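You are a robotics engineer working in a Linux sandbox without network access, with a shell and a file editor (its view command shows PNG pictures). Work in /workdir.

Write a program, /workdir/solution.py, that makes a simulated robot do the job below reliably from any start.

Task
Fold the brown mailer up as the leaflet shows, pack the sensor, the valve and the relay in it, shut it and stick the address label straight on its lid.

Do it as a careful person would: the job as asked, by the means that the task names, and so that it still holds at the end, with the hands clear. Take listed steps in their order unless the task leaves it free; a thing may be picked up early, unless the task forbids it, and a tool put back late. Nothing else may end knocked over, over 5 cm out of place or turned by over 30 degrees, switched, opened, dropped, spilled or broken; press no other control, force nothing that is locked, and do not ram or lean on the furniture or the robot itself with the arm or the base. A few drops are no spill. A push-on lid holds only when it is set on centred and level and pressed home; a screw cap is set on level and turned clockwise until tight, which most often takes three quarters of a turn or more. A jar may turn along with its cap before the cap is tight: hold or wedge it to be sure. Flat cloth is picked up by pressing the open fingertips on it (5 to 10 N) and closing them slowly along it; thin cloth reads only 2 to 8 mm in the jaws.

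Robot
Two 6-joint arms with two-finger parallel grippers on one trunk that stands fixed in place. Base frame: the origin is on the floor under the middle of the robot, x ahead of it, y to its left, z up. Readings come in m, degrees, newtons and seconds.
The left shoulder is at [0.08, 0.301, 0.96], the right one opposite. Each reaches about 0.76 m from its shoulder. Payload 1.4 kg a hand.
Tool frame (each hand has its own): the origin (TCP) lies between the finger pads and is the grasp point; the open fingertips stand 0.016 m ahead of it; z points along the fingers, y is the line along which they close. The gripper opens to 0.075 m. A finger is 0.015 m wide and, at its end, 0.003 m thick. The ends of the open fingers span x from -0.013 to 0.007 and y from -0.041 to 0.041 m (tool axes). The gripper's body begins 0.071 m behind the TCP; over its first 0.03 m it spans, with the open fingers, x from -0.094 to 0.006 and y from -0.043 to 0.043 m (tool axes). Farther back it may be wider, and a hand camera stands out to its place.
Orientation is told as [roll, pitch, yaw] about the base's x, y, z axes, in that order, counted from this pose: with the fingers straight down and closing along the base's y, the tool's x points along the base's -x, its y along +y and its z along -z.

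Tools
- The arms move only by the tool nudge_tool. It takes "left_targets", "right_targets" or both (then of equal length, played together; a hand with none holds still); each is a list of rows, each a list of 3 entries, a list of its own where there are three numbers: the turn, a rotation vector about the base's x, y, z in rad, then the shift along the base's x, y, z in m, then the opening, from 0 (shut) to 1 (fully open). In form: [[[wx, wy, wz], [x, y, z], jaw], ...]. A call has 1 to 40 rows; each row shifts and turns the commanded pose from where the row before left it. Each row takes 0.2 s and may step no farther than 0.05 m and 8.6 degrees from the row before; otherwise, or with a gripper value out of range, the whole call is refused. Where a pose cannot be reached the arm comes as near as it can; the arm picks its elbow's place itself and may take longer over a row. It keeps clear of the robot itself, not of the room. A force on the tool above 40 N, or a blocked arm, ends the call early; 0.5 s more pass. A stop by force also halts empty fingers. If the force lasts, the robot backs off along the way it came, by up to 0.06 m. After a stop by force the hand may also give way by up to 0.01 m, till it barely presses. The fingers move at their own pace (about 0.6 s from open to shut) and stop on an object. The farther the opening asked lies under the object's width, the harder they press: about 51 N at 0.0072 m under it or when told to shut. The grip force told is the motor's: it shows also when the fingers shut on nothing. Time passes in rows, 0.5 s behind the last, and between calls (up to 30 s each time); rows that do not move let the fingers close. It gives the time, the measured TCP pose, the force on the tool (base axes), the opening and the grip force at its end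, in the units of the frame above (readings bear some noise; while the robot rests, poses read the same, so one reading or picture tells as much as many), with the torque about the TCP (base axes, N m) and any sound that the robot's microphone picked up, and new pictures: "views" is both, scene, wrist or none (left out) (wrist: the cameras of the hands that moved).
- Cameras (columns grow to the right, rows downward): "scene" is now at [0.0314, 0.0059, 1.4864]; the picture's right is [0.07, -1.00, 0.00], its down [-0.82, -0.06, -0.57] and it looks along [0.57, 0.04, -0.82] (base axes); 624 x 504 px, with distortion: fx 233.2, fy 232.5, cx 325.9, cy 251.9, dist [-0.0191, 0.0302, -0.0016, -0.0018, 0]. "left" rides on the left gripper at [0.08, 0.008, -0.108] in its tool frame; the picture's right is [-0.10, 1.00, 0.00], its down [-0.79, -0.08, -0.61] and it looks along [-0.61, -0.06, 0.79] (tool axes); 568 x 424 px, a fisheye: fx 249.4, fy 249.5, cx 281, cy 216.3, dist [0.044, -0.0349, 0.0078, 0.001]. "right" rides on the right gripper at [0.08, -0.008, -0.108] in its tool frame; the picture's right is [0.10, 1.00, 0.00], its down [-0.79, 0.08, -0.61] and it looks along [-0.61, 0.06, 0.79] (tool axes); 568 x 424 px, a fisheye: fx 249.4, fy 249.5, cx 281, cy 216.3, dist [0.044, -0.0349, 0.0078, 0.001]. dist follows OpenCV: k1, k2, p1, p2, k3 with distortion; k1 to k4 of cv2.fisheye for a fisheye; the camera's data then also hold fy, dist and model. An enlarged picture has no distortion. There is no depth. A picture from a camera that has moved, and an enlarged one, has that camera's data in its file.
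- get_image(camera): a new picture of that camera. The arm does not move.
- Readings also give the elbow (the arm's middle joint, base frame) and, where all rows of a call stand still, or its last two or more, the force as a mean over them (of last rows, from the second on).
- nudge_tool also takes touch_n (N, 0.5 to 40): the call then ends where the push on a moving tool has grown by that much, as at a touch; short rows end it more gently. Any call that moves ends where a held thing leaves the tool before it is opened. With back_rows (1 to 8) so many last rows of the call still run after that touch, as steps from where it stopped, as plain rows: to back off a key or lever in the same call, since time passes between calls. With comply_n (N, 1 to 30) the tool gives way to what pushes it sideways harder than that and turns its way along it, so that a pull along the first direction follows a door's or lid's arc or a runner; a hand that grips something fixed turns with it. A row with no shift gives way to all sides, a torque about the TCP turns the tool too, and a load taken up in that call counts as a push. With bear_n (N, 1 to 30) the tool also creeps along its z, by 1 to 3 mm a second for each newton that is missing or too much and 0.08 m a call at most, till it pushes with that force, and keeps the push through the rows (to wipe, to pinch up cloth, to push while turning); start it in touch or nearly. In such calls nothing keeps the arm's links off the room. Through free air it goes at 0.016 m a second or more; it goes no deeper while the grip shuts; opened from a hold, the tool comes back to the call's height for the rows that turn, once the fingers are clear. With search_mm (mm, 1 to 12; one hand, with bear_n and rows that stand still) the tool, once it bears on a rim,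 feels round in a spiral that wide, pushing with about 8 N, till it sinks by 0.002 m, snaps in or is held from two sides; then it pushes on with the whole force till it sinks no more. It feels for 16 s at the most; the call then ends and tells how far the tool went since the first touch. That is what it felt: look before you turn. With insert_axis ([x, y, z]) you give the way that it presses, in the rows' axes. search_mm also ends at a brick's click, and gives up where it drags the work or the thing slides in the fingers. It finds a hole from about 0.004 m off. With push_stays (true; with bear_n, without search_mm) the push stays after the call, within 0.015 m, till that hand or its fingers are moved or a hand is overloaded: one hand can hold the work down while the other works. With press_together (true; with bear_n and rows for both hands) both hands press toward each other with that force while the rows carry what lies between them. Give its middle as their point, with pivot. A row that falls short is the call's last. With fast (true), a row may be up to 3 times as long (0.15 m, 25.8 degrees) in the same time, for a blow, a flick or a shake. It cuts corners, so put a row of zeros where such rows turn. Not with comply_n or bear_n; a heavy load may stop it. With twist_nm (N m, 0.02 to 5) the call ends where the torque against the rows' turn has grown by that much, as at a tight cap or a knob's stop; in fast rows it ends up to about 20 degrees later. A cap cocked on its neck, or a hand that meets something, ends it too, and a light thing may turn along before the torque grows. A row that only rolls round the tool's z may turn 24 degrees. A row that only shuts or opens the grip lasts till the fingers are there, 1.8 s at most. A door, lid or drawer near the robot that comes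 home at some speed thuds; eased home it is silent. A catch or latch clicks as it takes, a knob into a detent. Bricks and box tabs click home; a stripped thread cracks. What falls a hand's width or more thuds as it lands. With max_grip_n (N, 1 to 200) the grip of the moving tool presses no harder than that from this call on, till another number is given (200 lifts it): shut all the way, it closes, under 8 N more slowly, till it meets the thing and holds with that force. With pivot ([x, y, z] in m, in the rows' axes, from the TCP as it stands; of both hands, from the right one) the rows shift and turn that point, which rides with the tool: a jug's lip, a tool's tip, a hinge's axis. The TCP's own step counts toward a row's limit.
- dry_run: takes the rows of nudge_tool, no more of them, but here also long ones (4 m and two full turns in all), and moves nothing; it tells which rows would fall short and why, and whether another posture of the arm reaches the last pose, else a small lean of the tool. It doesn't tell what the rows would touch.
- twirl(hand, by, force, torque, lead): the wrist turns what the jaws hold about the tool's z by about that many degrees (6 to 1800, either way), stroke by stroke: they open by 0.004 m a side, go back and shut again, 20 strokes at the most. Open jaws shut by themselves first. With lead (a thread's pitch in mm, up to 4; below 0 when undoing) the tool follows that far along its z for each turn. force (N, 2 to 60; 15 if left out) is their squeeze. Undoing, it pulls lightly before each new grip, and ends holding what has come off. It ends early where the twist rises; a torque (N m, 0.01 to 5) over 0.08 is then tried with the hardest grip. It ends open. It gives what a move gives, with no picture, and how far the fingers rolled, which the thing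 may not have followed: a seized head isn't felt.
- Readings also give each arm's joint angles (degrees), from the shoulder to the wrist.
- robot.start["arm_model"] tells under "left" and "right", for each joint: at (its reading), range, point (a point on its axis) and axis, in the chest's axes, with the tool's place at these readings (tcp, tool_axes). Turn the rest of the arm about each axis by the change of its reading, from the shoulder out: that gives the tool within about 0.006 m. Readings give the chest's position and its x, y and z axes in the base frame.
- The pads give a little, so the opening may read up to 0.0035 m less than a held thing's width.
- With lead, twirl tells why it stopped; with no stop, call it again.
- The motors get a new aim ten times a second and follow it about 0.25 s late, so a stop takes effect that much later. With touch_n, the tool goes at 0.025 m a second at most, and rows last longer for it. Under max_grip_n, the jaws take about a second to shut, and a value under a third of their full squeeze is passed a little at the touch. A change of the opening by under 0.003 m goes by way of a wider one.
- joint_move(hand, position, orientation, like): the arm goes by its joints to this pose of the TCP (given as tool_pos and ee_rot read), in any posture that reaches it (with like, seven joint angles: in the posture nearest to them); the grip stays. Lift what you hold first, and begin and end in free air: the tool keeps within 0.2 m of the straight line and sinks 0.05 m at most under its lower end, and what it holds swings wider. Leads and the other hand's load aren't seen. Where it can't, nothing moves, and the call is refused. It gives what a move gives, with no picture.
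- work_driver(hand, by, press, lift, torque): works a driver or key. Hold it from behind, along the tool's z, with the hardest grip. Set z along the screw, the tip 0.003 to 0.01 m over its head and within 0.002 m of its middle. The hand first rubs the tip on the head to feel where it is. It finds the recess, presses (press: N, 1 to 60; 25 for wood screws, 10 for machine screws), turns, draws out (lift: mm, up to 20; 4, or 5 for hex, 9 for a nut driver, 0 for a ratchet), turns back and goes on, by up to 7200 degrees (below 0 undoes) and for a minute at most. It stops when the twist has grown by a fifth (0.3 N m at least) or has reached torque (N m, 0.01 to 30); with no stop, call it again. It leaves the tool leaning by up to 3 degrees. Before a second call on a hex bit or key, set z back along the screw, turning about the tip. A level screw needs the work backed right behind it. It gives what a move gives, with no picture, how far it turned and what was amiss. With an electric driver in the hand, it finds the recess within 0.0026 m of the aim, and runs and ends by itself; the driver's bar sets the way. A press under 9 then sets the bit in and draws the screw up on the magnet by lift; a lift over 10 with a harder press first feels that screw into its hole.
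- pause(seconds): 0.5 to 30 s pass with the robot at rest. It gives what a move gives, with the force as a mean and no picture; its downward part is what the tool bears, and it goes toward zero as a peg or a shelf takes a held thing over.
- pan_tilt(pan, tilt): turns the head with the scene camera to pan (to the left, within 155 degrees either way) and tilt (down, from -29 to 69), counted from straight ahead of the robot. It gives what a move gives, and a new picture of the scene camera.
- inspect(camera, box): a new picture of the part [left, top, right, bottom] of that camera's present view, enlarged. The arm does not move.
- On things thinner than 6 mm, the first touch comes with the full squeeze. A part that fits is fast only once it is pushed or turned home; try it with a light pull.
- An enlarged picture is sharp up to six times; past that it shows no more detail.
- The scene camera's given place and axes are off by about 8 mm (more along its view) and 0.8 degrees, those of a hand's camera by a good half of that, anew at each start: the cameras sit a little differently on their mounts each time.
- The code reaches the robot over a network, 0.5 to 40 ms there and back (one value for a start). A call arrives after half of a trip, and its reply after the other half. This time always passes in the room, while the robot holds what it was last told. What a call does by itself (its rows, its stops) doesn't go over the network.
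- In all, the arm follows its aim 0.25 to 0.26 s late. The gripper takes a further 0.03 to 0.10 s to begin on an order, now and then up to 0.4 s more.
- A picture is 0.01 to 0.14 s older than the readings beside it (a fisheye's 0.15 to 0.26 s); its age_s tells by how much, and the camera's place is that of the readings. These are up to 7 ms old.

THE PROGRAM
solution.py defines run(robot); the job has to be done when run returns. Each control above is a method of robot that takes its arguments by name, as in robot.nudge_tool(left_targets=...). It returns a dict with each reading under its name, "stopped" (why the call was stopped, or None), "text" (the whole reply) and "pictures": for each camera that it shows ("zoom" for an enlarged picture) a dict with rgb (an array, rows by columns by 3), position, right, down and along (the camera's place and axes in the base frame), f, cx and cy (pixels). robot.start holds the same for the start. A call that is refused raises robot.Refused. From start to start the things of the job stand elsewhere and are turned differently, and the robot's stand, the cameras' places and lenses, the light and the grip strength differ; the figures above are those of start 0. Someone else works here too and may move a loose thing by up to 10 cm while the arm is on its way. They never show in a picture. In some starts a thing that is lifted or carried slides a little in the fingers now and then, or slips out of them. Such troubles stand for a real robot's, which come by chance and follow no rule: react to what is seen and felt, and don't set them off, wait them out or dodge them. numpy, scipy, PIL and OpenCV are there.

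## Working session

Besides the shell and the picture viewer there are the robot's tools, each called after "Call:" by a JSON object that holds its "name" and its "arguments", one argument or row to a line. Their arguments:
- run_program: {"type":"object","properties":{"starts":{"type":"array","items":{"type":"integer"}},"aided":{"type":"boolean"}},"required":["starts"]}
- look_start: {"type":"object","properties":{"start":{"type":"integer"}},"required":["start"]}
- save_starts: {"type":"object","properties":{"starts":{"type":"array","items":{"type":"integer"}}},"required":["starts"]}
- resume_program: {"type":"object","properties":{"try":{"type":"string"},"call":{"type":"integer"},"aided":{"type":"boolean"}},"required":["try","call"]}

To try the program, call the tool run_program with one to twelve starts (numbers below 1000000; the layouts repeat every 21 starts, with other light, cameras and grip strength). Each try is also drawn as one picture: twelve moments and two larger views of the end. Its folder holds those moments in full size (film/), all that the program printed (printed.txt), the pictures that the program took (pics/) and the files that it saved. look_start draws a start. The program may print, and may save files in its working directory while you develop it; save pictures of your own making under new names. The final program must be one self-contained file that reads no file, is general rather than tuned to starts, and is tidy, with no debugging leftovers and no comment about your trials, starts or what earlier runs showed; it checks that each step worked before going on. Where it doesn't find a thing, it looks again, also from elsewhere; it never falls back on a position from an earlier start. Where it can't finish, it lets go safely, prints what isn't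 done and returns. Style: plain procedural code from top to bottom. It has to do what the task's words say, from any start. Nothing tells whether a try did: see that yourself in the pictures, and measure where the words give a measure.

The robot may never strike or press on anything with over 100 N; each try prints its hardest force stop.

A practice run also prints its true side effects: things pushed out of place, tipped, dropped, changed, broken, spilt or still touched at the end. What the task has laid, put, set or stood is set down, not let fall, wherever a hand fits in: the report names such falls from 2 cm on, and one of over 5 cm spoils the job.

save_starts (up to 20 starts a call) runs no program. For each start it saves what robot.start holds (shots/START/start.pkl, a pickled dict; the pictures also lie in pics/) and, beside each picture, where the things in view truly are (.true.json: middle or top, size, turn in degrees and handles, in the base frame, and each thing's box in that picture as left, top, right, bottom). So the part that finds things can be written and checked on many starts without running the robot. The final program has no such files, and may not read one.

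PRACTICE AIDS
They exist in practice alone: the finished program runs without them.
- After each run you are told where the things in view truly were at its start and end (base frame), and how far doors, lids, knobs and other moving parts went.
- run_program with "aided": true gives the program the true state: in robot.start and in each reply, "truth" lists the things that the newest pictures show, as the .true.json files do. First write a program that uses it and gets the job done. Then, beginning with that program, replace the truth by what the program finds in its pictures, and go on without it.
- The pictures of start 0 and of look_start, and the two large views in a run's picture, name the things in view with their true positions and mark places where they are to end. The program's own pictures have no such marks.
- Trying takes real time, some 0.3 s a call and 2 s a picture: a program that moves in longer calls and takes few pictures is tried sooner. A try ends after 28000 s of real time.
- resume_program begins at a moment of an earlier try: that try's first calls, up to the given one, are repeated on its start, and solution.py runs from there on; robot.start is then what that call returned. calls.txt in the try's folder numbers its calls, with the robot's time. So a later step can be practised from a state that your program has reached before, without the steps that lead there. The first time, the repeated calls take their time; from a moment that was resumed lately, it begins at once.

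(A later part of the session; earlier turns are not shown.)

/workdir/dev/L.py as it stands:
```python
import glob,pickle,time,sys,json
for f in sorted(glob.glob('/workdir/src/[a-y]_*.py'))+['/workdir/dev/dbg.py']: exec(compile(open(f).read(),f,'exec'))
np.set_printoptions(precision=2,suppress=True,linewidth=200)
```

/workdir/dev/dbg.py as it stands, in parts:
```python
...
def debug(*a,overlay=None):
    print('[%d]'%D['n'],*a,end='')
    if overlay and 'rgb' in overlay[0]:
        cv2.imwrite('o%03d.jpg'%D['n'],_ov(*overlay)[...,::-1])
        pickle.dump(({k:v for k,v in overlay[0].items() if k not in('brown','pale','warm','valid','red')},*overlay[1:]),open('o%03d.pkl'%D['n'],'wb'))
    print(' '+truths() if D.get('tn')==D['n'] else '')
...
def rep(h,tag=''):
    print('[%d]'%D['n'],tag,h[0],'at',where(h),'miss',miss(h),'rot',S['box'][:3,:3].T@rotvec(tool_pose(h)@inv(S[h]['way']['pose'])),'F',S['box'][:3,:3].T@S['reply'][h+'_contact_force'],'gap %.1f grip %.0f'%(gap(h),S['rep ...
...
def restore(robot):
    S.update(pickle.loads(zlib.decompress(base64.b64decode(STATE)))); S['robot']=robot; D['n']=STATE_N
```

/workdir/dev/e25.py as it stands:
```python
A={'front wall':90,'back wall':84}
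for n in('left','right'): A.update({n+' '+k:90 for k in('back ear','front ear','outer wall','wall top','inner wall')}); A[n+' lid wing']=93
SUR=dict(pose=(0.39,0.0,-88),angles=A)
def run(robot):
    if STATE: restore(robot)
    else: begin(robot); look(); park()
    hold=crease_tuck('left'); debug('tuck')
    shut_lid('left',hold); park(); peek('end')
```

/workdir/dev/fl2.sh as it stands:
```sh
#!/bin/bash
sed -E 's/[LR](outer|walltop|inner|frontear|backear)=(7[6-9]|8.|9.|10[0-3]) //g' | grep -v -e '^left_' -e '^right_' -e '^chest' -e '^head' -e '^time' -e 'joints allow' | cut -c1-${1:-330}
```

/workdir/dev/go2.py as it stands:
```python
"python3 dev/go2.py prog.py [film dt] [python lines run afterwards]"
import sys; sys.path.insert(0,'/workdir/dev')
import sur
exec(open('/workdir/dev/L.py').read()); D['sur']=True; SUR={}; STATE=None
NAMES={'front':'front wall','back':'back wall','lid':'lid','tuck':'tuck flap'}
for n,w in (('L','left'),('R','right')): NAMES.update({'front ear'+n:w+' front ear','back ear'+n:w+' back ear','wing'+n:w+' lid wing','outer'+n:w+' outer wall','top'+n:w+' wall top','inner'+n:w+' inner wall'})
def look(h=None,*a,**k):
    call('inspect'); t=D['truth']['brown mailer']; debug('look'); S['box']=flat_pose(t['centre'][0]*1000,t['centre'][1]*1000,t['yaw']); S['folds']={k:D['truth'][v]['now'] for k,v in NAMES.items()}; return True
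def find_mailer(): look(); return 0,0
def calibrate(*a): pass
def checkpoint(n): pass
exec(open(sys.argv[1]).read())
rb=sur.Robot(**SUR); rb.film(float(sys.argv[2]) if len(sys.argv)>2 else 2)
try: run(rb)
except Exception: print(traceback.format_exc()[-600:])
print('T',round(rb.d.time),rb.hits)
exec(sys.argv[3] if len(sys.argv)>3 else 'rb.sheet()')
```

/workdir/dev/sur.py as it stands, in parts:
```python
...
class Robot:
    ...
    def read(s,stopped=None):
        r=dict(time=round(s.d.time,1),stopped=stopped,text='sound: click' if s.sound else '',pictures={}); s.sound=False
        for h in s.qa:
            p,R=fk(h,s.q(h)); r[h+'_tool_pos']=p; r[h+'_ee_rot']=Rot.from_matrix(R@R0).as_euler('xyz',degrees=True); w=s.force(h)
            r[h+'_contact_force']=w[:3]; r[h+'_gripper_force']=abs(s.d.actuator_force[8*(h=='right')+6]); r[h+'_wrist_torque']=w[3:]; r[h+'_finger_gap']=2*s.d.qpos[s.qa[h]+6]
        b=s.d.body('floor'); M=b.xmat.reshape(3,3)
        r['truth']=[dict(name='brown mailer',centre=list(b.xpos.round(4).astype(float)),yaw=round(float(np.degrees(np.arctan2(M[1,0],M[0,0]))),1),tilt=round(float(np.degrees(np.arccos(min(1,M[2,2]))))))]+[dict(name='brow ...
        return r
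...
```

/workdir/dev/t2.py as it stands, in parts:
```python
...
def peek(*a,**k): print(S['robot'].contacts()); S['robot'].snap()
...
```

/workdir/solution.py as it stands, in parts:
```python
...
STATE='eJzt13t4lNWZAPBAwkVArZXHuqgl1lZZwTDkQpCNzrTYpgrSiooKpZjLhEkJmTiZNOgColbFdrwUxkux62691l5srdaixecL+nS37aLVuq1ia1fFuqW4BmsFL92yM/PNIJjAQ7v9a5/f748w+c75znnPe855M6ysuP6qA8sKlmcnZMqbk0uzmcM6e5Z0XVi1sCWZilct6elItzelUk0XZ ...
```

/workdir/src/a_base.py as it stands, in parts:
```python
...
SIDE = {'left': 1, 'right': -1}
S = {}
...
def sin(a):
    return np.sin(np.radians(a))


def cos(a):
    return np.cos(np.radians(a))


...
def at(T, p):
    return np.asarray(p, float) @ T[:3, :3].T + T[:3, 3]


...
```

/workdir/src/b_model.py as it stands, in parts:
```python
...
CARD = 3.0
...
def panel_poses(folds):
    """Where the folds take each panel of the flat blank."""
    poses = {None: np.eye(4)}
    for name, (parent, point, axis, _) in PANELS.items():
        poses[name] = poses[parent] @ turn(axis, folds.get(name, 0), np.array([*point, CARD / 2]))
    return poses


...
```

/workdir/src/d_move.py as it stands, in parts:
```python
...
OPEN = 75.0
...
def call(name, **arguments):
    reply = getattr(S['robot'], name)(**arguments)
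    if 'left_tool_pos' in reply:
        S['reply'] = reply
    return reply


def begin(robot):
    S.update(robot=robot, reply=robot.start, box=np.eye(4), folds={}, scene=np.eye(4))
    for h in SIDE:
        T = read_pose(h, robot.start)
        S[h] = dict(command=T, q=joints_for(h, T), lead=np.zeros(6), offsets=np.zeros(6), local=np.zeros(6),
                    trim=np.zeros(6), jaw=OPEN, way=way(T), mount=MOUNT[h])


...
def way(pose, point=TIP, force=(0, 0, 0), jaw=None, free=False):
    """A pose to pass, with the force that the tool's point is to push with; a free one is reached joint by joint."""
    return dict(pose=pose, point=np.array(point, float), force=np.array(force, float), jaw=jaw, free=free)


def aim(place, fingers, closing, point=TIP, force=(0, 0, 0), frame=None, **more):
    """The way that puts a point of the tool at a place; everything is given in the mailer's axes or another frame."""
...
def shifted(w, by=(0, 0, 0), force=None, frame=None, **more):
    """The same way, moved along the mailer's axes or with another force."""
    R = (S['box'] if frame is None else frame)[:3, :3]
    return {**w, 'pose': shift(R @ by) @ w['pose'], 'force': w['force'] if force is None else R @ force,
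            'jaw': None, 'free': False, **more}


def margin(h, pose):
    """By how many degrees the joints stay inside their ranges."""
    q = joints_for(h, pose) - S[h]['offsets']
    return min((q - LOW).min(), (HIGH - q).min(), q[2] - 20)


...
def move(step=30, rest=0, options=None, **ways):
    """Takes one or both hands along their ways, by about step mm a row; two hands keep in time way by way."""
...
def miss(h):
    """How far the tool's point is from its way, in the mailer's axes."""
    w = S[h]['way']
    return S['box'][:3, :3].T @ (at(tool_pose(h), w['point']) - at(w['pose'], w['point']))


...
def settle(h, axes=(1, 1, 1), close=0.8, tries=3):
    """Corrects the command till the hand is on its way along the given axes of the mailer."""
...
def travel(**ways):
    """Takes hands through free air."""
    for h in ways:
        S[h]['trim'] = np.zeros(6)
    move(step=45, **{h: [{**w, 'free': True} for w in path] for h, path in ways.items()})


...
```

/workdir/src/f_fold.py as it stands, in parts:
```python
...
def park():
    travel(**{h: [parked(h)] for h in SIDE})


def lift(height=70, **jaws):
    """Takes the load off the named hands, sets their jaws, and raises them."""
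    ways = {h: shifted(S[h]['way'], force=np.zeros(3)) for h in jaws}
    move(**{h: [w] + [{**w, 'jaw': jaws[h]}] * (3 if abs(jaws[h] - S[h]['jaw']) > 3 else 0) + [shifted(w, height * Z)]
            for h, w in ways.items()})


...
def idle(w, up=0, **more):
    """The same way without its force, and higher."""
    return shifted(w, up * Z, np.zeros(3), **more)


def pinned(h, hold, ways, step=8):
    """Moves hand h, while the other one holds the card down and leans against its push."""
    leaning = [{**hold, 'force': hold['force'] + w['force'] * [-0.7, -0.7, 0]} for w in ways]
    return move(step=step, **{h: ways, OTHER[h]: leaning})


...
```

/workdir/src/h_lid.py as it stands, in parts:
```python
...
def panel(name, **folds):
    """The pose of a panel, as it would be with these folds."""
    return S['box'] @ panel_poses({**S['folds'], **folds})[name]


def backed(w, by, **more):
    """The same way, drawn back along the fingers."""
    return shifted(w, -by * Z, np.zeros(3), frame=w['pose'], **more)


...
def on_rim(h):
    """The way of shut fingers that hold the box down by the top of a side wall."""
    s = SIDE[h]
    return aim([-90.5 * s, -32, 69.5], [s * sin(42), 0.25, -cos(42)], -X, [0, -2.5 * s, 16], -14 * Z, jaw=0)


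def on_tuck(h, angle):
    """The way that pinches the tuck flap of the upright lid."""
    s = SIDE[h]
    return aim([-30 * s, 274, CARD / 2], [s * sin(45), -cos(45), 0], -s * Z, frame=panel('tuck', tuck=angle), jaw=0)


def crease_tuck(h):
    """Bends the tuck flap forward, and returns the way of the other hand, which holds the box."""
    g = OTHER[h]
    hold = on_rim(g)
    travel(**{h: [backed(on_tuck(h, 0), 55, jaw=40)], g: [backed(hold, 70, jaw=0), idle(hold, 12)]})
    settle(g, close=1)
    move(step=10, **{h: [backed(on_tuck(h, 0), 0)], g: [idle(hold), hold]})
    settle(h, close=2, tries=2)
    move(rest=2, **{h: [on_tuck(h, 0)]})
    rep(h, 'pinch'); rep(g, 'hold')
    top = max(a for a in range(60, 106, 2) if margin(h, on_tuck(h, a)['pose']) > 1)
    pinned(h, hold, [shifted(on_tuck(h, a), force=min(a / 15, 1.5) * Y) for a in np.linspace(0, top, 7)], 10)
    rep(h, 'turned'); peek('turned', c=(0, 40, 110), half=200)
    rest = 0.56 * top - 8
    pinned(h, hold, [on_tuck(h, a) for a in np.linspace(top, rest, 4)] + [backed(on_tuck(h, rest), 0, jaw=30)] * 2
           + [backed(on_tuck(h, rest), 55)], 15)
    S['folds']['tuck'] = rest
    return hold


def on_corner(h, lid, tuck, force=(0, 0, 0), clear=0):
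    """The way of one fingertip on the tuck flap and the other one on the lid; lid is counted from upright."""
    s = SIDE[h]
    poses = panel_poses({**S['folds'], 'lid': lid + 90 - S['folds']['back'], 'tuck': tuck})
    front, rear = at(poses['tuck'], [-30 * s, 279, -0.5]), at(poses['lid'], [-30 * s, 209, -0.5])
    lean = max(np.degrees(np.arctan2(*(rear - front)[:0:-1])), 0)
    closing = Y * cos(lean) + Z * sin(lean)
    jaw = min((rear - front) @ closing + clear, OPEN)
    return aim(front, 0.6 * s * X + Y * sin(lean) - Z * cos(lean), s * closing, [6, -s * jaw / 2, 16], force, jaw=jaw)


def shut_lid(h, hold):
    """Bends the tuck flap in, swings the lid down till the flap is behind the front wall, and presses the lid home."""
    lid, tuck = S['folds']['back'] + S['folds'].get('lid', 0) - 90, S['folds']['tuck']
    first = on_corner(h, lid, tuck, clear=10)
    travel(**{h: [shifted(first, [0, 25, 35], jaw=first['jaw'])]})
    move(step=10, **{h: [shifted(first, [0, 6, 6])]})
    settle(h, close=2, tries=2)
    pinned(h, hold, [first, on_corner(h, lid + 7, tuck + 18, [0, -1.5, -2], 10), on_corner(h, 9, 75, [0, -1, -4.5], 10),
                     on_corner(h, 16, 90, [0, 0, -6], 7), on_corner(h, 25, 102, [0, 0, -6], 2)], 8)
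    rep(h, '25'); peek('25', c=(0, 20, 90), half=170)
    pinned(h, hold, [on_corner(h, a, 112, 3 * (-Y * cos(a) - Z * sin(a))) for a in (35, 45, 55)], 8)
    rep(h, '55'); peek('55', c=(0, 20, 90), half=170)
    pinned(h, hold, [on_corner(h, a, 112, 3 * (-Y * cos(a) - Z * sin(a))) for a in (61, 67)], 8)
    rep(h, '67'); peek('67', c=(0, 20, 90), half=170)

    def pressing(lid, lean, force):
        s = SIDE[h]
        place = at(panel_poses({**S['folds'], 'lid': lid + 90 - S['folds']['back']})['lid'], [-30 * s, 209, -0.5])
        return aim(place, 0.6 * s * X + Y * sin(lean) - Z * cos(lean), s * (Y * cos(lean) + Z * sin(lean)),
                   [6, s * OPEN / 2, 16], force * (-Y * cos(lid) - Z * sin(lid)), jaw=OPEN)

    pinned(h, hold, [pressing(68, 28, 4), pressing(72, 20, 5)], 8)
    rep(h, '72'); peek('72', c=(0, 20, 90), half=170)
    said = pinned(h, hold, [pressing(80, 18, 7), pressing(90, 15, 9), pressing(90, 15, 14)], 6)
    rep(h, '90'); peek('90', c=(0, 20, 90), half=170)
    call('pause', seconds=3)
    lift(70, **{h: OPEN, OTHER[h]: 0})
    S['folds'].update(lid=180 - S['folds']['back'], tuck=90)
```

View /workdir/scratch/m.png

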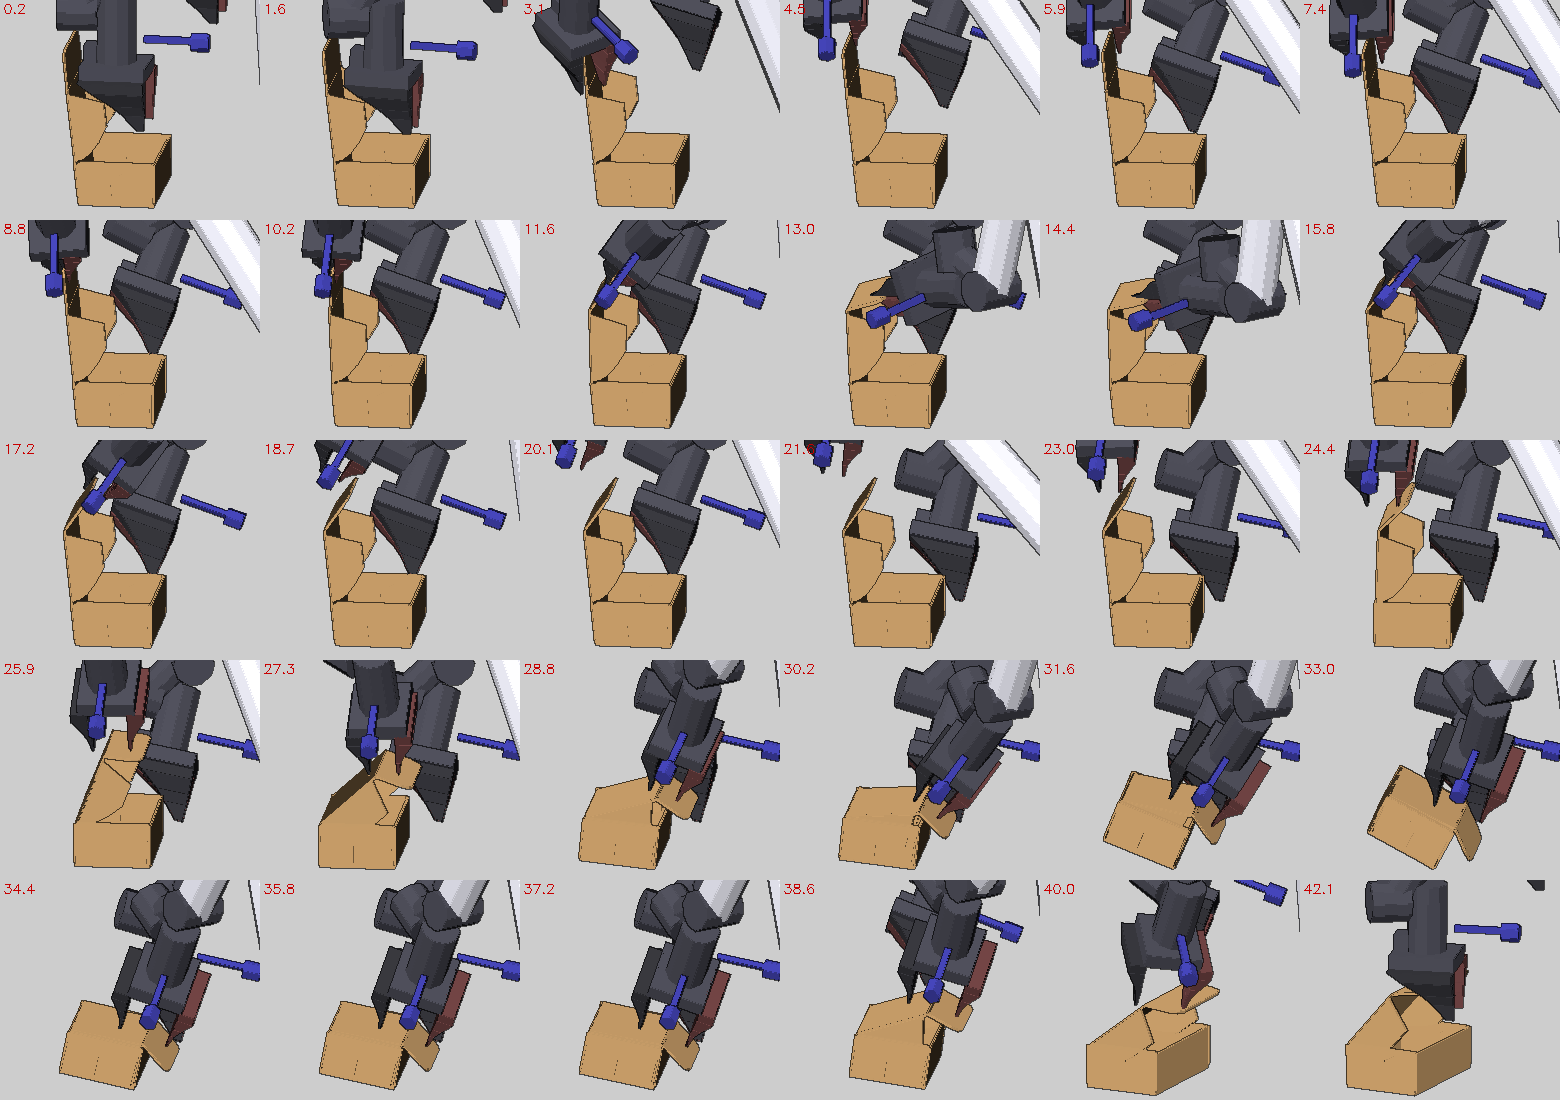

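```bash
cd /workdir; python3 - <<'E'
s=open('/workdir/src/h_lid.py').read()
s=s.replace("return aim(front, 0.6 * s * X + Y","return aim(front, 1.1 * s * X + Y").replace("return aim(place, 0.6 * s * X + Y","return aim(place, 1.1 * s * X + Y")
s=s.replace("""    S['folds']['tuck'] = rest
""","""    S['folds']['tuck'] = rest
    travel(**{h: [backed(on_tuck(h, 0), 130)]})
    look(moved=4, unsure={'lid': 4, 'tuck': 5})
""").replace("shifted(first, [0, 25, 35], jaw=first['jaw'])","shifted(first, [-40 * SIDE[h], 12, 35], jaw=first['jaw'])")
open('/workdir/src/h_lid.py','w').write(s)
E
python3 dev/go2.py dev/e25.py 0.5 "rb.frames=[f for f in rb.frames if float(f[2])>24]; rb.sheet(views=((-80,15),),n=30,cols=6,W=260,H=220,sc=640,c=(0.38,0,0.87))" | dev/fl2.sh 600
```

```text
[1] look | front=90 back=84 Llidwing=93 Rlidwing=93 box[390.   0. 741.] y-88 t0
[5] pinch l at [-28.15  85.2  216.72] miss [1.85 2.23 1.56] rot [-0.22 -0.11  1.4 ] F [0.05 1.25 1.85] gap 1.5 grip 51
[5] hold r at [ 90.39 -32.28  70.79] miss [-0.11 -0.28  1.29] rot [-0.31  0.06 -0.34] F [ 2.1  -0.4  20.74] gap -2.4 grip 34
[6] turned l at [-25.55  41.94 185.41] miss [ 4.45 -2.34  1.13] rot [-0.13 -0.38 -1.19] F [1.21 0.37 2.68] gap 1.6 grip 51
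[7] turned | front=90 back=83 lid=5 tuckflap=85 Llidwing=93 Rlidwing=93 box[-2.  7.  1.] y1 t0
[10] look | front=90 back=84 tuckflap=41 Llidwing=93 Rlidwing=93 box[-4.  8.  2.] y2 t0
[10] tuck | front=90 back=84 tuckflap=41 Llidwing=93 Rlidwing=93 box[0. 0. 2.] y-0 t0
[13] 25 l at [-40.62 -32.08 131.77] miss [-10.62 -16.24 -16.11] rot [-4.04  3.39  0.29] F [ 2.3   2.47 -0.96] gap 49.7 grip 1
[14] 25 | front=90 back=91 lid=49 tuckflap=58 Llidwing=93 Rlidwing=93 box[-13.  29.   2.] y1 t0
[15] 55 l at [-36.88 -56.14  78.62] miss [ -6.88 -16.9  -14.95] rot [-4.02  1.98 -0.83] F [-2.65 -0.86  6.71] gap 43.2 grip 0
[16] 55 | front=90 back=91 lid=74 tuckflap=49 Llidwing=93 Rlidwing=93 box[-10.  30.   8.] y1 t6
[17] 67 l at [-36.84 -56.    55.58] miss [ -6.84 -13.35 -15.52] rot [-3.35  2.19 -0.74] F [-1.15  0.16  5.48] gap 43.2 grip 0
[18] 67 | front=90 back=91 lid=84 tuckflap=49 Llidwing=93 Rlidwing=93 box[-10.  30.   9.] y1 t8
[19] 72 l at [-34.9  -25.23  81.98] miss [ -4.9  -10.92 -12.33] rot [-2.79  1.45 -0.32] F [0.97 0.23 0.71] gap 75.1 grip 0
[20] 72 | front=90 back=91 lid=86 tuckflap=41 Llidwing=93 Rlidwing=93 box[-10.  24.  29.] y1 t28
[21] 90 l at [-35.    -0.38  75.03] miss [-5.   18.72  6.9 ] rot [3.41 0.24 2.43] F [-4.76 -1.13 19.62] gap 75.3 grip 2
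[22] 90 | front=91 back=91 lid=88 tuckflap=38 Llidwing=93 Rlidwing=93 box[-10.  31.  12.] y1 t10
[26] end | front=90 back=87 lid=44 tuckflap=41 Llidwing=93 Rlidwing=93 box[-37.  31.   2.] y-22 t0
T 46 {'left finger / tuck flap': (22.2, 9), 'LIMIT left q4': (1.5, 23), 'LIMIT left q3': (1.5, 22), 'BODY left j4': (9.9, 34), 'BLOCK left': (1.1, 37)}
```

```bash
cd /workdir; python3 - <<'E'
s=open('/workdir/src/h_lid.py').read()
s=s.replace("travel(**{h: [backed(on_tuck(h, 0), 130)]})","travel(**{h: [shifted(backed(on_tuck(h, rest), 70), -70 * SIDE[h] * X)]})")
s=s.replace("""    pinned(h, hold, [first, on_corner(h, lid + 7, tuck + 18, [0, -1.5, -2], 10), on_corner(h, 9, 75, [0, -1, -4.5], 10),
                     on_corner(h, 16, 90, [0, 0, -6], 7), on_corner(h, 25, 102, [0, 0, -6], 2)], 8)
""","""    for w in [first, on_corner(h, lid + 7, tuck + 18, [0, -1.5, -2], 10), on_corner(h, 9, 75, [0, -1, -4.5], 10),
                     on_corner(h, 16, 90, [0, 0, -6], 7), on_corner(h, 25, 102, [0, 0, -6], 2)]:
        pinned(h, hold, [w], 8); rep(h, S[h]['trim']); debug(margin(h, w['pose']))
""")
open('/workdir/src/h_lid.py','w').write(s)
E
python3 dev/go2.py dev/e25.py 0.5 "pass" | dev/fl2.sh 600 | tail -n +7 | head -14
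```

```text
[10] tuck | front=90 back=84 tuckflap=41 Llidwing=93 Rlidwing=93 box[-0. -0.  2.] y-0 t0
[13] [0. 0. 0. 0. 0. 0.] l at [-30.04  57.   214.51] miss [-0.04  0.05  0.04] rot [0.   0.01 0.01] F [ 2.04  4.14 -2.15] gap 30.0 grip 0
[13] 39.1609657066638 | front=90 back=85 tuckflap=41 Llidwing=93 Rlidwing=93 box[-2.  2.  2.] y1 t0
[14] [0. 0. 0. 0. 0. 0.] l at [-31.06  21.52 200.29] miss [-1.06 -9.02 -2.68] rot [-2.19  0.59 -0.14] F [ 2.07  4.26 -0.66] gap 46.0 grip 0
[14] 44.63678641032888 | front=90 back=91 lid=5 tuckflap=51 Llidwing=93 Rlidwing=93 box[-2.  2.  2.] y1 t0
[15] [0. 0. 0. 0. 0. 0.] l at [-30.66  -0.07 183.77] miss [-0.66 -8.42 -2.12] rot [-2.02  0.54 -0.07] F [2.38 3.71 1.54] gap 56.3 grip 0
[15] 46.99989292856354 | front=90 back=91 lid=14 tuckflap=67 Llidwing=93 Rlidwing=93 box[-2.  2.  1.] y1 t0
[16] [0. 0. 0. 0. 0. 0.] l at [-31.65 -19.95 162.2 ] miss [ -1.65 -15.16  -5.37] rot [-3.47  1.12 -0.23] F [2.7  1.47 2.11] gap 56.3 grip 1
[16] 47.41138104965243 | front=90 back=91 lid=29 tuckflap=68 Llidwing=93 Rlidwing=93 box[-3. 12.  1.] y1 t0
[17] [0. 0. 0. 0. 0. 0.] l at [-40.44 -31.28 131.83] miss [-10.44 -15.44 -16.05] rot [-3.85  3.35  0.3 ] F [ 2.29  2.57 -0.99] gap 49.7 grip 1
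[17] 47.899838030409825 | front=90 back=91 lid=49 tuckflap=58 Llidwing=93 Rlidwing=93 box[-12.  29.   1.] y0 t0
[17] 25 l at [-40.44 -31.28 131.83] miss [-10.44 -15.44 -16.05] rot [-3.85  3.35  0.3 ] F [ 2.29  2.57 -0.99] gap 49.7 grip 1
[18] 25 | front=90 back=91 lid=49 tuckflap=58 Llidwing=93 Rlidwing=93 box[-12.  29.   1.] y0 t0
[19] 55 l at [-36.88 -56.39  78.47] miss [ -6.88 -17.15 -15.09] rot [-4.09  1.98 -0.83] F [-2.65 -0.9   6.71] gap 43.2 grip 0
```

```bash
cd /workdir; python3 - <<'E'
s=open('/workdir/src/h_lid.py').read()
s=s[:s.index("def on_tuck(")]+'''def lid_folds(lid, tuck):
    """The folds with the lid at an angle from upright; the back wall comes along with it as far as upright."""
    back = np.clip(90 + lid, S['folds']['back'], 91)
    return dict(back=back, lid=lid + 90 - back, tuck=tuck)


def on_tuck(lid, tuck, force=(0, 0, 0)):
    """The way of the left hand that pinches the tuck flap."""
    w = aim([-38, 274, CARD / 2], [sin(45), -cos(45), 0], -Z, frame=panel('tuck', **lid_folds(lid, tuck)), jaw=0)
    return shifted(w, force=force, jaw=0)


def on_corner(lid, tuck, force=(0, 0, 0), clear=0):
    """The way of the right hand with one fingertip on the tuck flap and the other one on the lid."""
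    poses = panel_poses({**S['folds'], **lid_folds(lid, tuck)})
    front, rear = at(poses['tuck'], [35, 279, -0.5]), at(poses['lid'], [35, 209, -0.5])
    lean = max(np.degrees(np.arctan2(*(rear - front)[:0:-1])), 0)
    closing = Y * cos(lean) + Z * sin(lean)
    jaw = min((rear - front) @ closing + clear, OPEN)
    return aim(front, -X + Y * sin(lean) - Z * cos(lean), -closing, [6, jaw / 2, 16], force, jaw=jaw)


def on_lid(lid, lean, force):
    """The way of the right hand's rear fingertip on the lid, with the other one out of the way."""
    place = at(panel_poses({**S['folds'], **lid_folds(lid, 90)})['lid'], [35, 209, -0.5])
    return aim(place, -X + Y * sin(lean) - Z * cos(lean), -Y * cos(lean) - Z * sin(lean), [6, -OPEN / 2, 16],
               force * (-Y * cos(lid) - Z * sin(lid)), jaw=OPEN)


def bend_tuck():
    """The left hand turns the tuck flap forward; the right one takes it over and bends it on."""
    lid = S['folds']['back'] + S['folds'].get('lid', 0) - 90
    waiting = shifted(on_corner(4, 82, clear=8), [70, 0, 70], jaw=60)
    travel(left=[backed(on_tuck(lid, 0), 55, jaw=40)], right=[waiting])
    move(step=10, left=[backed(on_tuck(lid, 0), 0)])
    settle('left', close=2, tries=2)
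    move(rest=2, left=[on_tuck(lid, 0)])
    top = max(a for a in range(60, 90, 2) if margin('left', on_tuck(4, a)['pose']) > 1)
    move(step=10, left=[on_tuck(2, 12, [0, 0, -2])] + [on_tuck(4, a, [0, 0.5, -4]) for a in np.linspace(25, top, 5)])
    rep('left', 'turned'); peek('turned', c=(0, 40, 110), half=200)
    off = miss('left') * [0, 1, 1]
    move(step=12, right=[shifted(on_corner(4, top, clear=8), off + 12 * Z), shifted(on_corner(4, top, clear=8), off, -1 * Z)])
    rep('right', 'touch')
    free = backed(on_tuck(4, top), 0, jaw=22)
    move(step=12, left=[free, free, backed(free, 55)], right=[on_corner(4, top, [0, 1, -5], 8)])
    rep('right', 'taken'); peek('taken', c=(0, 40, 110), half=200)
    move(step=8, right=[on_corner(4, 95, [0, 1.5, -6], 6), on_corner(5, 106, [0, 1.5, -6], 3), on_corner(6, 114, [0, 1, -6], -1)])
    rep('right', 'bent'); peek('bent', c=(0, 40, 110), half=200)


def shut_lid():
    """Swings the lid down by its corner till the tuck flap is behind the front wall, and presses the lid home."""
    hold = on_rim('left')
    travel(left=[shifted(backed(hold, 90), -40 * Y, jaw=0), idle(hold, 12)])
    settle('left', close=1)
    move(step=10, left=[idle(hold), hold])

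    def swung(a):
        return on_corner(a, 114, 2.5 * (-Y * cos(a) - Z * sin(a)) + 3 * (Y * sin(a) - Z * cos(a)), -1)

    for angles in ((15, 25), (35, 45, 55), (61, 67)):
        pinned('right', hold, [swung(a) for a in angles], 8)
        rep('right', angles); peek('swung', c=(0, 20, 90), half=170)
    pinned('right', hold, [on_lid(68, 28, 4), on_lid(72, 20, 5)], 8)
    rep('right', '72'); peek('72', c=(0, 20, 90), half=170)
    said = pinned('right', hold, [on_lid(80, 18, 7), on_lid(90, 15, 9), on_lid(90, 15, 14)], 6)
    rep('right', '90'); peek('90', c=(0, 20, 90), half=170)
    call('pause', seconds=3)
    lift(70, right=OPEN, left=0)
    S['folds'].update(lid_folds(90, 90))
'''
open('/workdir/src/h_lid.py','w').write(s)
E
cat > dev/e25.py <<'E'
A={'front wall':90,'back wall':84}
for n in('left','right'): A.update({n+' '+k:90 for k in('back ear','front ear','outer wall','wall top','inner wall')}); A[n+' lid wing']=93
SUR=dict(pose=(0.39,0.0,-88),angles=A)
def run(robot):
    if STATE: restore(robot)
    else: begin(robot); look(); park()
    bend_tuck(); checkpoint('bent')
    shut_lid(); park(); peek('end')
E
python3 dev/go2.py dev/e25.py 0.5 "rb.frames=[f for f in rb.frames if float(f[2])>7]; rb.sheet(views=((-30,15),),n=30,cols=6,W=260,H=220,sc=600,c=(0.38,0,0.87))" | dev/fl2.sh 600
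```

```text
[1] look | front=90 back=84 Llidwing=93 Rlidwing=93 box[390.   0. 741.] y-88 t0
[6] turned l at [-40.05  10.53 164.95] miss [ -2.05  -4.65 -21.13] rot [-2.95  3.1  -0.42] F [0.89 1.39 4.2 ] gap -0.9 grip 44
[7] turned | front=90 back=91 lid=38 Llidwing=93 Rlidwing=93 box[-140.  138.   57.] y43 t46
[8] touch r at [ 37.11   4.65 163.46] miss [ 2.11 -1.21 -4.17] rot [-0.45 -0.74 -0.12] F [ 1.38 -0.07  4.04] gap 60.0 grip 0
[9] taken r at [ 43.82  11.46 170.7 ] miss [  8.82   0.95 -18.06] rot [-0.59 -2.9  -0.41] F [ 1.54 -4.15  2.8 ] gap 51.4 grip 0
[10] taken | front=90 back=87 lid=25 tuckflap=2 Llidwing=93 Rlidwing=93 box[-139.  121.   79.] y51 t109
[11] bent r at [ 48.39   9.15 140.2 ] miss [ 13.39  -1.05 -22.39] rot [-0.97 -4.28 -0.83] F [-1.7   4.12 -3.17] gap 39.8 grip 0
[12] bent | front=90 back=87 lid=25 tuckflap=2 Llidwing=93 Rlidwing=93 box[-139.  121.   79.] y51 t109
[15] (15, 25) r at [ 44.43 -33.59 125.91] miss [  9.43 -15.11 -15.93] rot [-3.8  -2.95 -0.3 ] F [-2.16  4.25 -3.8 ] gap 41.3 grip 0
[16] swung | front=90 back=89 lid=20 tuckflap=1 Llidwing=93 Rlidwing=93 box[-134.  130.   79.] y52 t110
[17] (35, 45, 55) r at [ 48.49 -56.21  75.58] miss [ 13.49 -10.28 -17.98] rot [-3.19 -3.2  -1.1 ] F [ 1.96 -0.84  5.11] gap 41.3 grip 0
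[18] swung | front=90 back=89 lid=20 tuckflap=1 Llidwing=93 Rlidwing=93 box[-134.  130.   79.] y52 t110
[19] (61, 67) r at [ 48.05 -55.    55.5 ] miss [ 13.05  -5.7  -15.9 ] rot [-2.55 -2.99 -1.44] F [0.77 0.51 3.78] gap 41.3 grip 0
[20] swung | front=90 back=89 lid=20 tuckflap=1 Llidwing=93 Rlidwing=93 box[-134.  130.   79.] y52 t111
[21] 72 r at [ 54.25 -56.41  58.53] miss [ 19.25 -34.05 -36.13] rot [-8.78 -4.64 -0.41] F [ 4.15 -5.39  7.79] gap 75.0 grip 0
[22] 72 | front=90 back=89 lid=20 tuckflap=1 Llidwing=93 Rlidwing=93 box[-134.  130.   79.] y52 t111
[23] 90 r at [ 85.7  -93.86   4.95] miss [ 50.7  -66.72 -63.54] rot [-16.91 -11.33  -3.08] F [ 0.8  -2.01  6.97] gap 75.0 grip 0
[24] 90 | front=90 back=89 lid=20 tuckflap=1 Llidwing=93 Rlidwing=93 box[-134.  131.   79.] y52 t111
[28] end | front=90 back=87 lid=25 tuckflap=2 Llidwing=93 Rlidwing=93 box[-138.  133.   78.] y52 t108
T 44 {'left finger / tuck flap': (41.1, 11), 'BODY left j4': (44.0, 16), 'BODY left forearm': (37.8, 18), 'LIMIT left q4': (1.5, 16), 'BODY left j45': (23.4, 16), 'BODY left wrist': (0.9, 17), 'back wall / left finger': (2.7, 34), 'left finger / left outer wall': (17.7, 27), 'left outer wall / left palm': (6.5, 26), 'BODY right j4': (14.8, 32)}
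```

```bash
cd /workdir; python3 - <<'E'
s=open('/workdir/src/h_lid.py').read()
s=s[:s.index("def on_corner(")]+'''def on_corner(lid, tuck, force=(0, 0, 0), clear=0):
    """The way of the left hand with one fingertip on the tuck flap and the other one on the lid."""
    poses = panel_poses({**S['folds'], **lid_folds(lid, tuck)})
    front, rear = at(poses['tuck'], [-25, 279, -0.5]), at(poses['lid'], [-25, 209, -0.5])
    lean = max(np.degrees(np.arctan2(*(rear - front)[:0:-1])), 0)
    closing = Y * cos(lean) + Z * sin(lean)
    jaw = min((rear - front) @ closing + clear, OPEN)
    return aim(front, X + Y * sin(lean) - Z * cos(lean), closing, [6, -jaw / 2, 16], force, jaw=jaw)


def on_lid(lid, lean, force):
    """The way of the left hand's rear fingertip on the lid, with the other one out of the way."""
    place = at(panel_poses({**S['folds'], **lid_folds(lid, 90)})['lid'], [-25, 209, -0.5])
    return aim(place, X + Y * sin(lean) - Z * cos(lean), Y * cos(lean) + Z * sin(lean), [6, OPEN / 2, 16],
               force * (-Y * cos(lid) - Z * sin(lid)), jaw=OPEN)


def bend_tuck():
    """Turns the tuck flap forward, and then bends it on from above, while the right hand holds the lid by a wing."""
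    lid = S['folds']['back'] + S['folds'].get('lid', 0) - 90
    hold = aim([116, 190, CARD / 2], [-sin(72), -cos(72), 0], Z, frame=panel('wingR', wingR=70), jaw=0)
    grasp = aim([116, 190, CARD / 2], [-sin(72), -cos(72), 0], Z, frame=panel('wingR'), jaw=0)
    travel(left=[backed(on_tuck(lid, 0), 55, jaw=40)], right=[backed(grasp, 55, jaw=36)])
    move(step=10, left=[backed(on_tuck(lid, 0), 0)], right=[backed(grasp, 0)])
    for h in SIDE:
        settle(h, close=2, tries=2)
    hold = shifted(hold, force=-10 * Z, jaw=0)
    move(step=10, right=[grasp] * 3 + [hold])
    move(rest=2, left=[on_tuck(lid, 0)])
    top = max(a for a in range(60, 90, 2) if margin('left', on_tuck(lid, a)['pose']) > 1)
    pinned('left', hold, [on_tuck(lid, a) for a in np.linspace(0, top, 7)], 10)
    rep('left', 'turned'); peek('turned', c=(0, 40, 110), half=200)
    rest = 0.56 * top - 7
    free = backed(on_tuck(lid, rest), 0, jaw=30)
    pinned('left', hold, [on_tuck(lid, a) for a in np.linspace(top, rest, 4)] + [free, free, backed(free, 55)], 15)
    first = on_corner(lid, rest, clear=10)
    pinned('left', hold, [shifted(first, [-40, 15, 40], jaw=first['jaw']), shifted(first, [0, 5, 5])], 20)
    settle('left', close=2, tries=2)
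    pinned('left', hold, [first] + [on_corner(lid + 3, a, f, c) for a, f, c in (
        (rest + 15, [0, -1.2, -2], 10), (75, [0, -1, -4.5], 10), (90, [0, 0, -6], 7), (104, [0, 1, -6], 3), (114, [0, 1, -6], -1))], 8)
    rep('left', 'bent'); peek('bent', c=(0, 40, 110), half=200)
    move(step=12, right=[grasp, backed(grasp, 0, jaw=26), backed(grasp, 0), backed(grasp, 60)])
    debug('let go')


def shut_lid():
    """Swings the lid down by its corner till the tuck flap is behind the front wall, and presses the lid home."""
    hold = on_rim('right')
    travel(right=[shifted(backed(hold, 70), -30 * Y, jaw=0), idle(hold, 12)])
    settle('right', close=1)
    move(step=10, right=[idle(hold), hold])

    def swung(a):
        return on_corner(a, 114, 2.5 * (-Y * cos(a) - Z * sin(a)) + 2 * (Y * sin(a) - Z * cos(a)), -1)

    for angles in ((5, 15, 25), (35, 45, 55), (61, 67)):
        pinned('left', hold, [swung(a) for a in angles], 8)
        rep('left', angles); peek('swung', c=(0, 20, 90), half=170)
    pinned('left', hold, [on_lid(68, 28, 4), on_lid(72, 20, 5)], 8)
    rep('left', '72'); peek('72', c=(0, 20, 90), half=170)
    said = pinned('left', hold, [on_lid(80, 18, 7), on_lid(90, 15, 9), on_lid(90, 15, 14)], 6)
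    rep('left', '90'); peek('90', c=(0, 20, 90), half=170)
    call('pause', seconds=3)
    lift(70, left=OPEN, right=0)
    S['folds'].update(lid_folds(90, 90))
'''
s=s.replace("def on_tuck(",'''def on_tuck(''')
open('/workdir/src/h_lid.py','w').write(s)
E
grep -n "^def " src/h_lid.py; python3 dev/go2.py dev/e25.py 0.5 "rb.frames=[f for f in rb.frames if float(f[2])>7]; rb.sheet(views=((-30,15),),n=30,cols=6,W=260,H=220,sc=600,c=(0.38,0,0.87))" | dev/fl2.sh 600
```

```text
5:def panel(name, **folds):
10:def backed(w, by, **more):
15:def on_wing(h, angle, down=0):
22:def round_wing(h, angle, effort=1):
32:def crease_wings():
59:def on_rim(h):
65:def lid_folds(lid, tuck):
71:def on_tuck(lid, tuck, force=(0, 0, 0)):
77:def on_corner(lid, tuck, force=(0, 0, 0), clear=0):
87:def on_lid(lid, lean, force):
94:def bend_tuck():
122:def shut_lid():
[1] look | front=90 back=84 Llidwing=93 Rlidwing=93 box[390.   0. 741.] y-88 t0
[7] turned l at [-27.12  34.99 188.07] miss [10.88 -9.45  2.58] rot [ 0.64  0.05 -3.5 ] F [-0.3  -2.71  3.77] gap 1.6 grip 51
[8] turned | front=90 back=91 lid=7 tuckflap=74 Llidwing=93 Rlidwing=74 box[ 9. 26.  4.] y3 t1
[13] bent l at [-38.    30.71 154.14] miss [-13.    -0.81 -14.84] rot [-0.62  3.89  1.54] F [-1.03  0.18  3.49] gap 37.4 grip 0
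[14] bent | front=90 back=91 lid=16 tuckflap=34 Llidwing=93 Rlidwing=91 box[21. -3.  3.] y23 t1
[15] let go | front=90 back=88 lid=3 tuckflap=35 Llidwing=93 Rlidwing=93 box[ 17. -14.   2.] y26 t0
[18] (5, 15, 25) l at [-29.22 -19.85 139.73] miss [-4.22 -1.37 -2.11] rot [-0.9   0.73  0.52] F [1.14 5.41 0.18] gap 41.2 grip 1
[19] swung | front=84 back=91 lid=15 tuckflap=35 Llidwing=93 Rlidwing=93 box[ 17. -32.   4.] y35 t3
[20] (35, 45, 55) l at [-15.67 -33.22 111.13] miss [ 9.33 12.71 17.56] rot [ 3.13 -2.86  0.28] F [-3.2  -1.35 11.01] gap 41.1 grip 2
[21] swung | front=81 back=91 lid=45 tuckflap=31 Llidwing=93 Rlidwing=93 box[ 17. -32.   1.] y35 t0
[22] (61, 67) l at [ -9.29 -30.57 114.79] miss [15.71 18.72 43.39] rot [ 5.08 -8.13  1.09] F [-10.99  -7.54  19.  ] gap 40.5 grip 6
[23] swung | front=81 back=89 lid=54 tuckflap=2 Llidwing=93 Rlidwing=95 box[ 18. -32.   1.] y35 t0
[24] 72 l at [-17.63  26.1  144.12] miss [ 7.37 48.45 49.46] rot [11.06 -5.04  4.47] F [-2.    5.42  8.54] gap 74.2 grip 5
[25] 72 | front=81 back=91 lid=49 tuckflap=16 Llidwing=93 Rlidwing=93 box[ 18. -36.   2.] y37 t0

  File "<string>", line 8, in run
  File "/workdir/src/h_lid.py", line 137, in shut_lid
    said = pinned('left', hold, [on_lid(80, 18, 7), on_lid(90, 15, 9), on_lid(90, 15, 14)], 6)
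  File "/workdir/src/f_fold.py", line 71, in pinned
    return move(step=step, **{h: ways, OTHER[h]: leaning})
  File "/workdir/src/d_move.py", line 115, in move
    return play(goals + goals[-1:] * rest, options or {})
  File "/workdir/src/d_move.py", line 141, in play
    raise Failed('a move ended short: ' + (reply['stopped'] or re.search('out of reach.*', reply['text'])[0]))
Failed: a move ended short: force

T 44 {'left finger / tuck flap': (25.6, 11), 'right finger / right lid wing': (14.1, 16), 'right finger / tuck flap': (4.3, 26), 'front wall / right finger': (15.4, 41), 'right palm / tuck flap': (18.2, 41), 'left finger / lid': (7.3, 40), 'BODY left j4': (20.6, 40), 'BODY left forearm': (5.0, 40), 'BLOCK left': (1.4, 44)}
```

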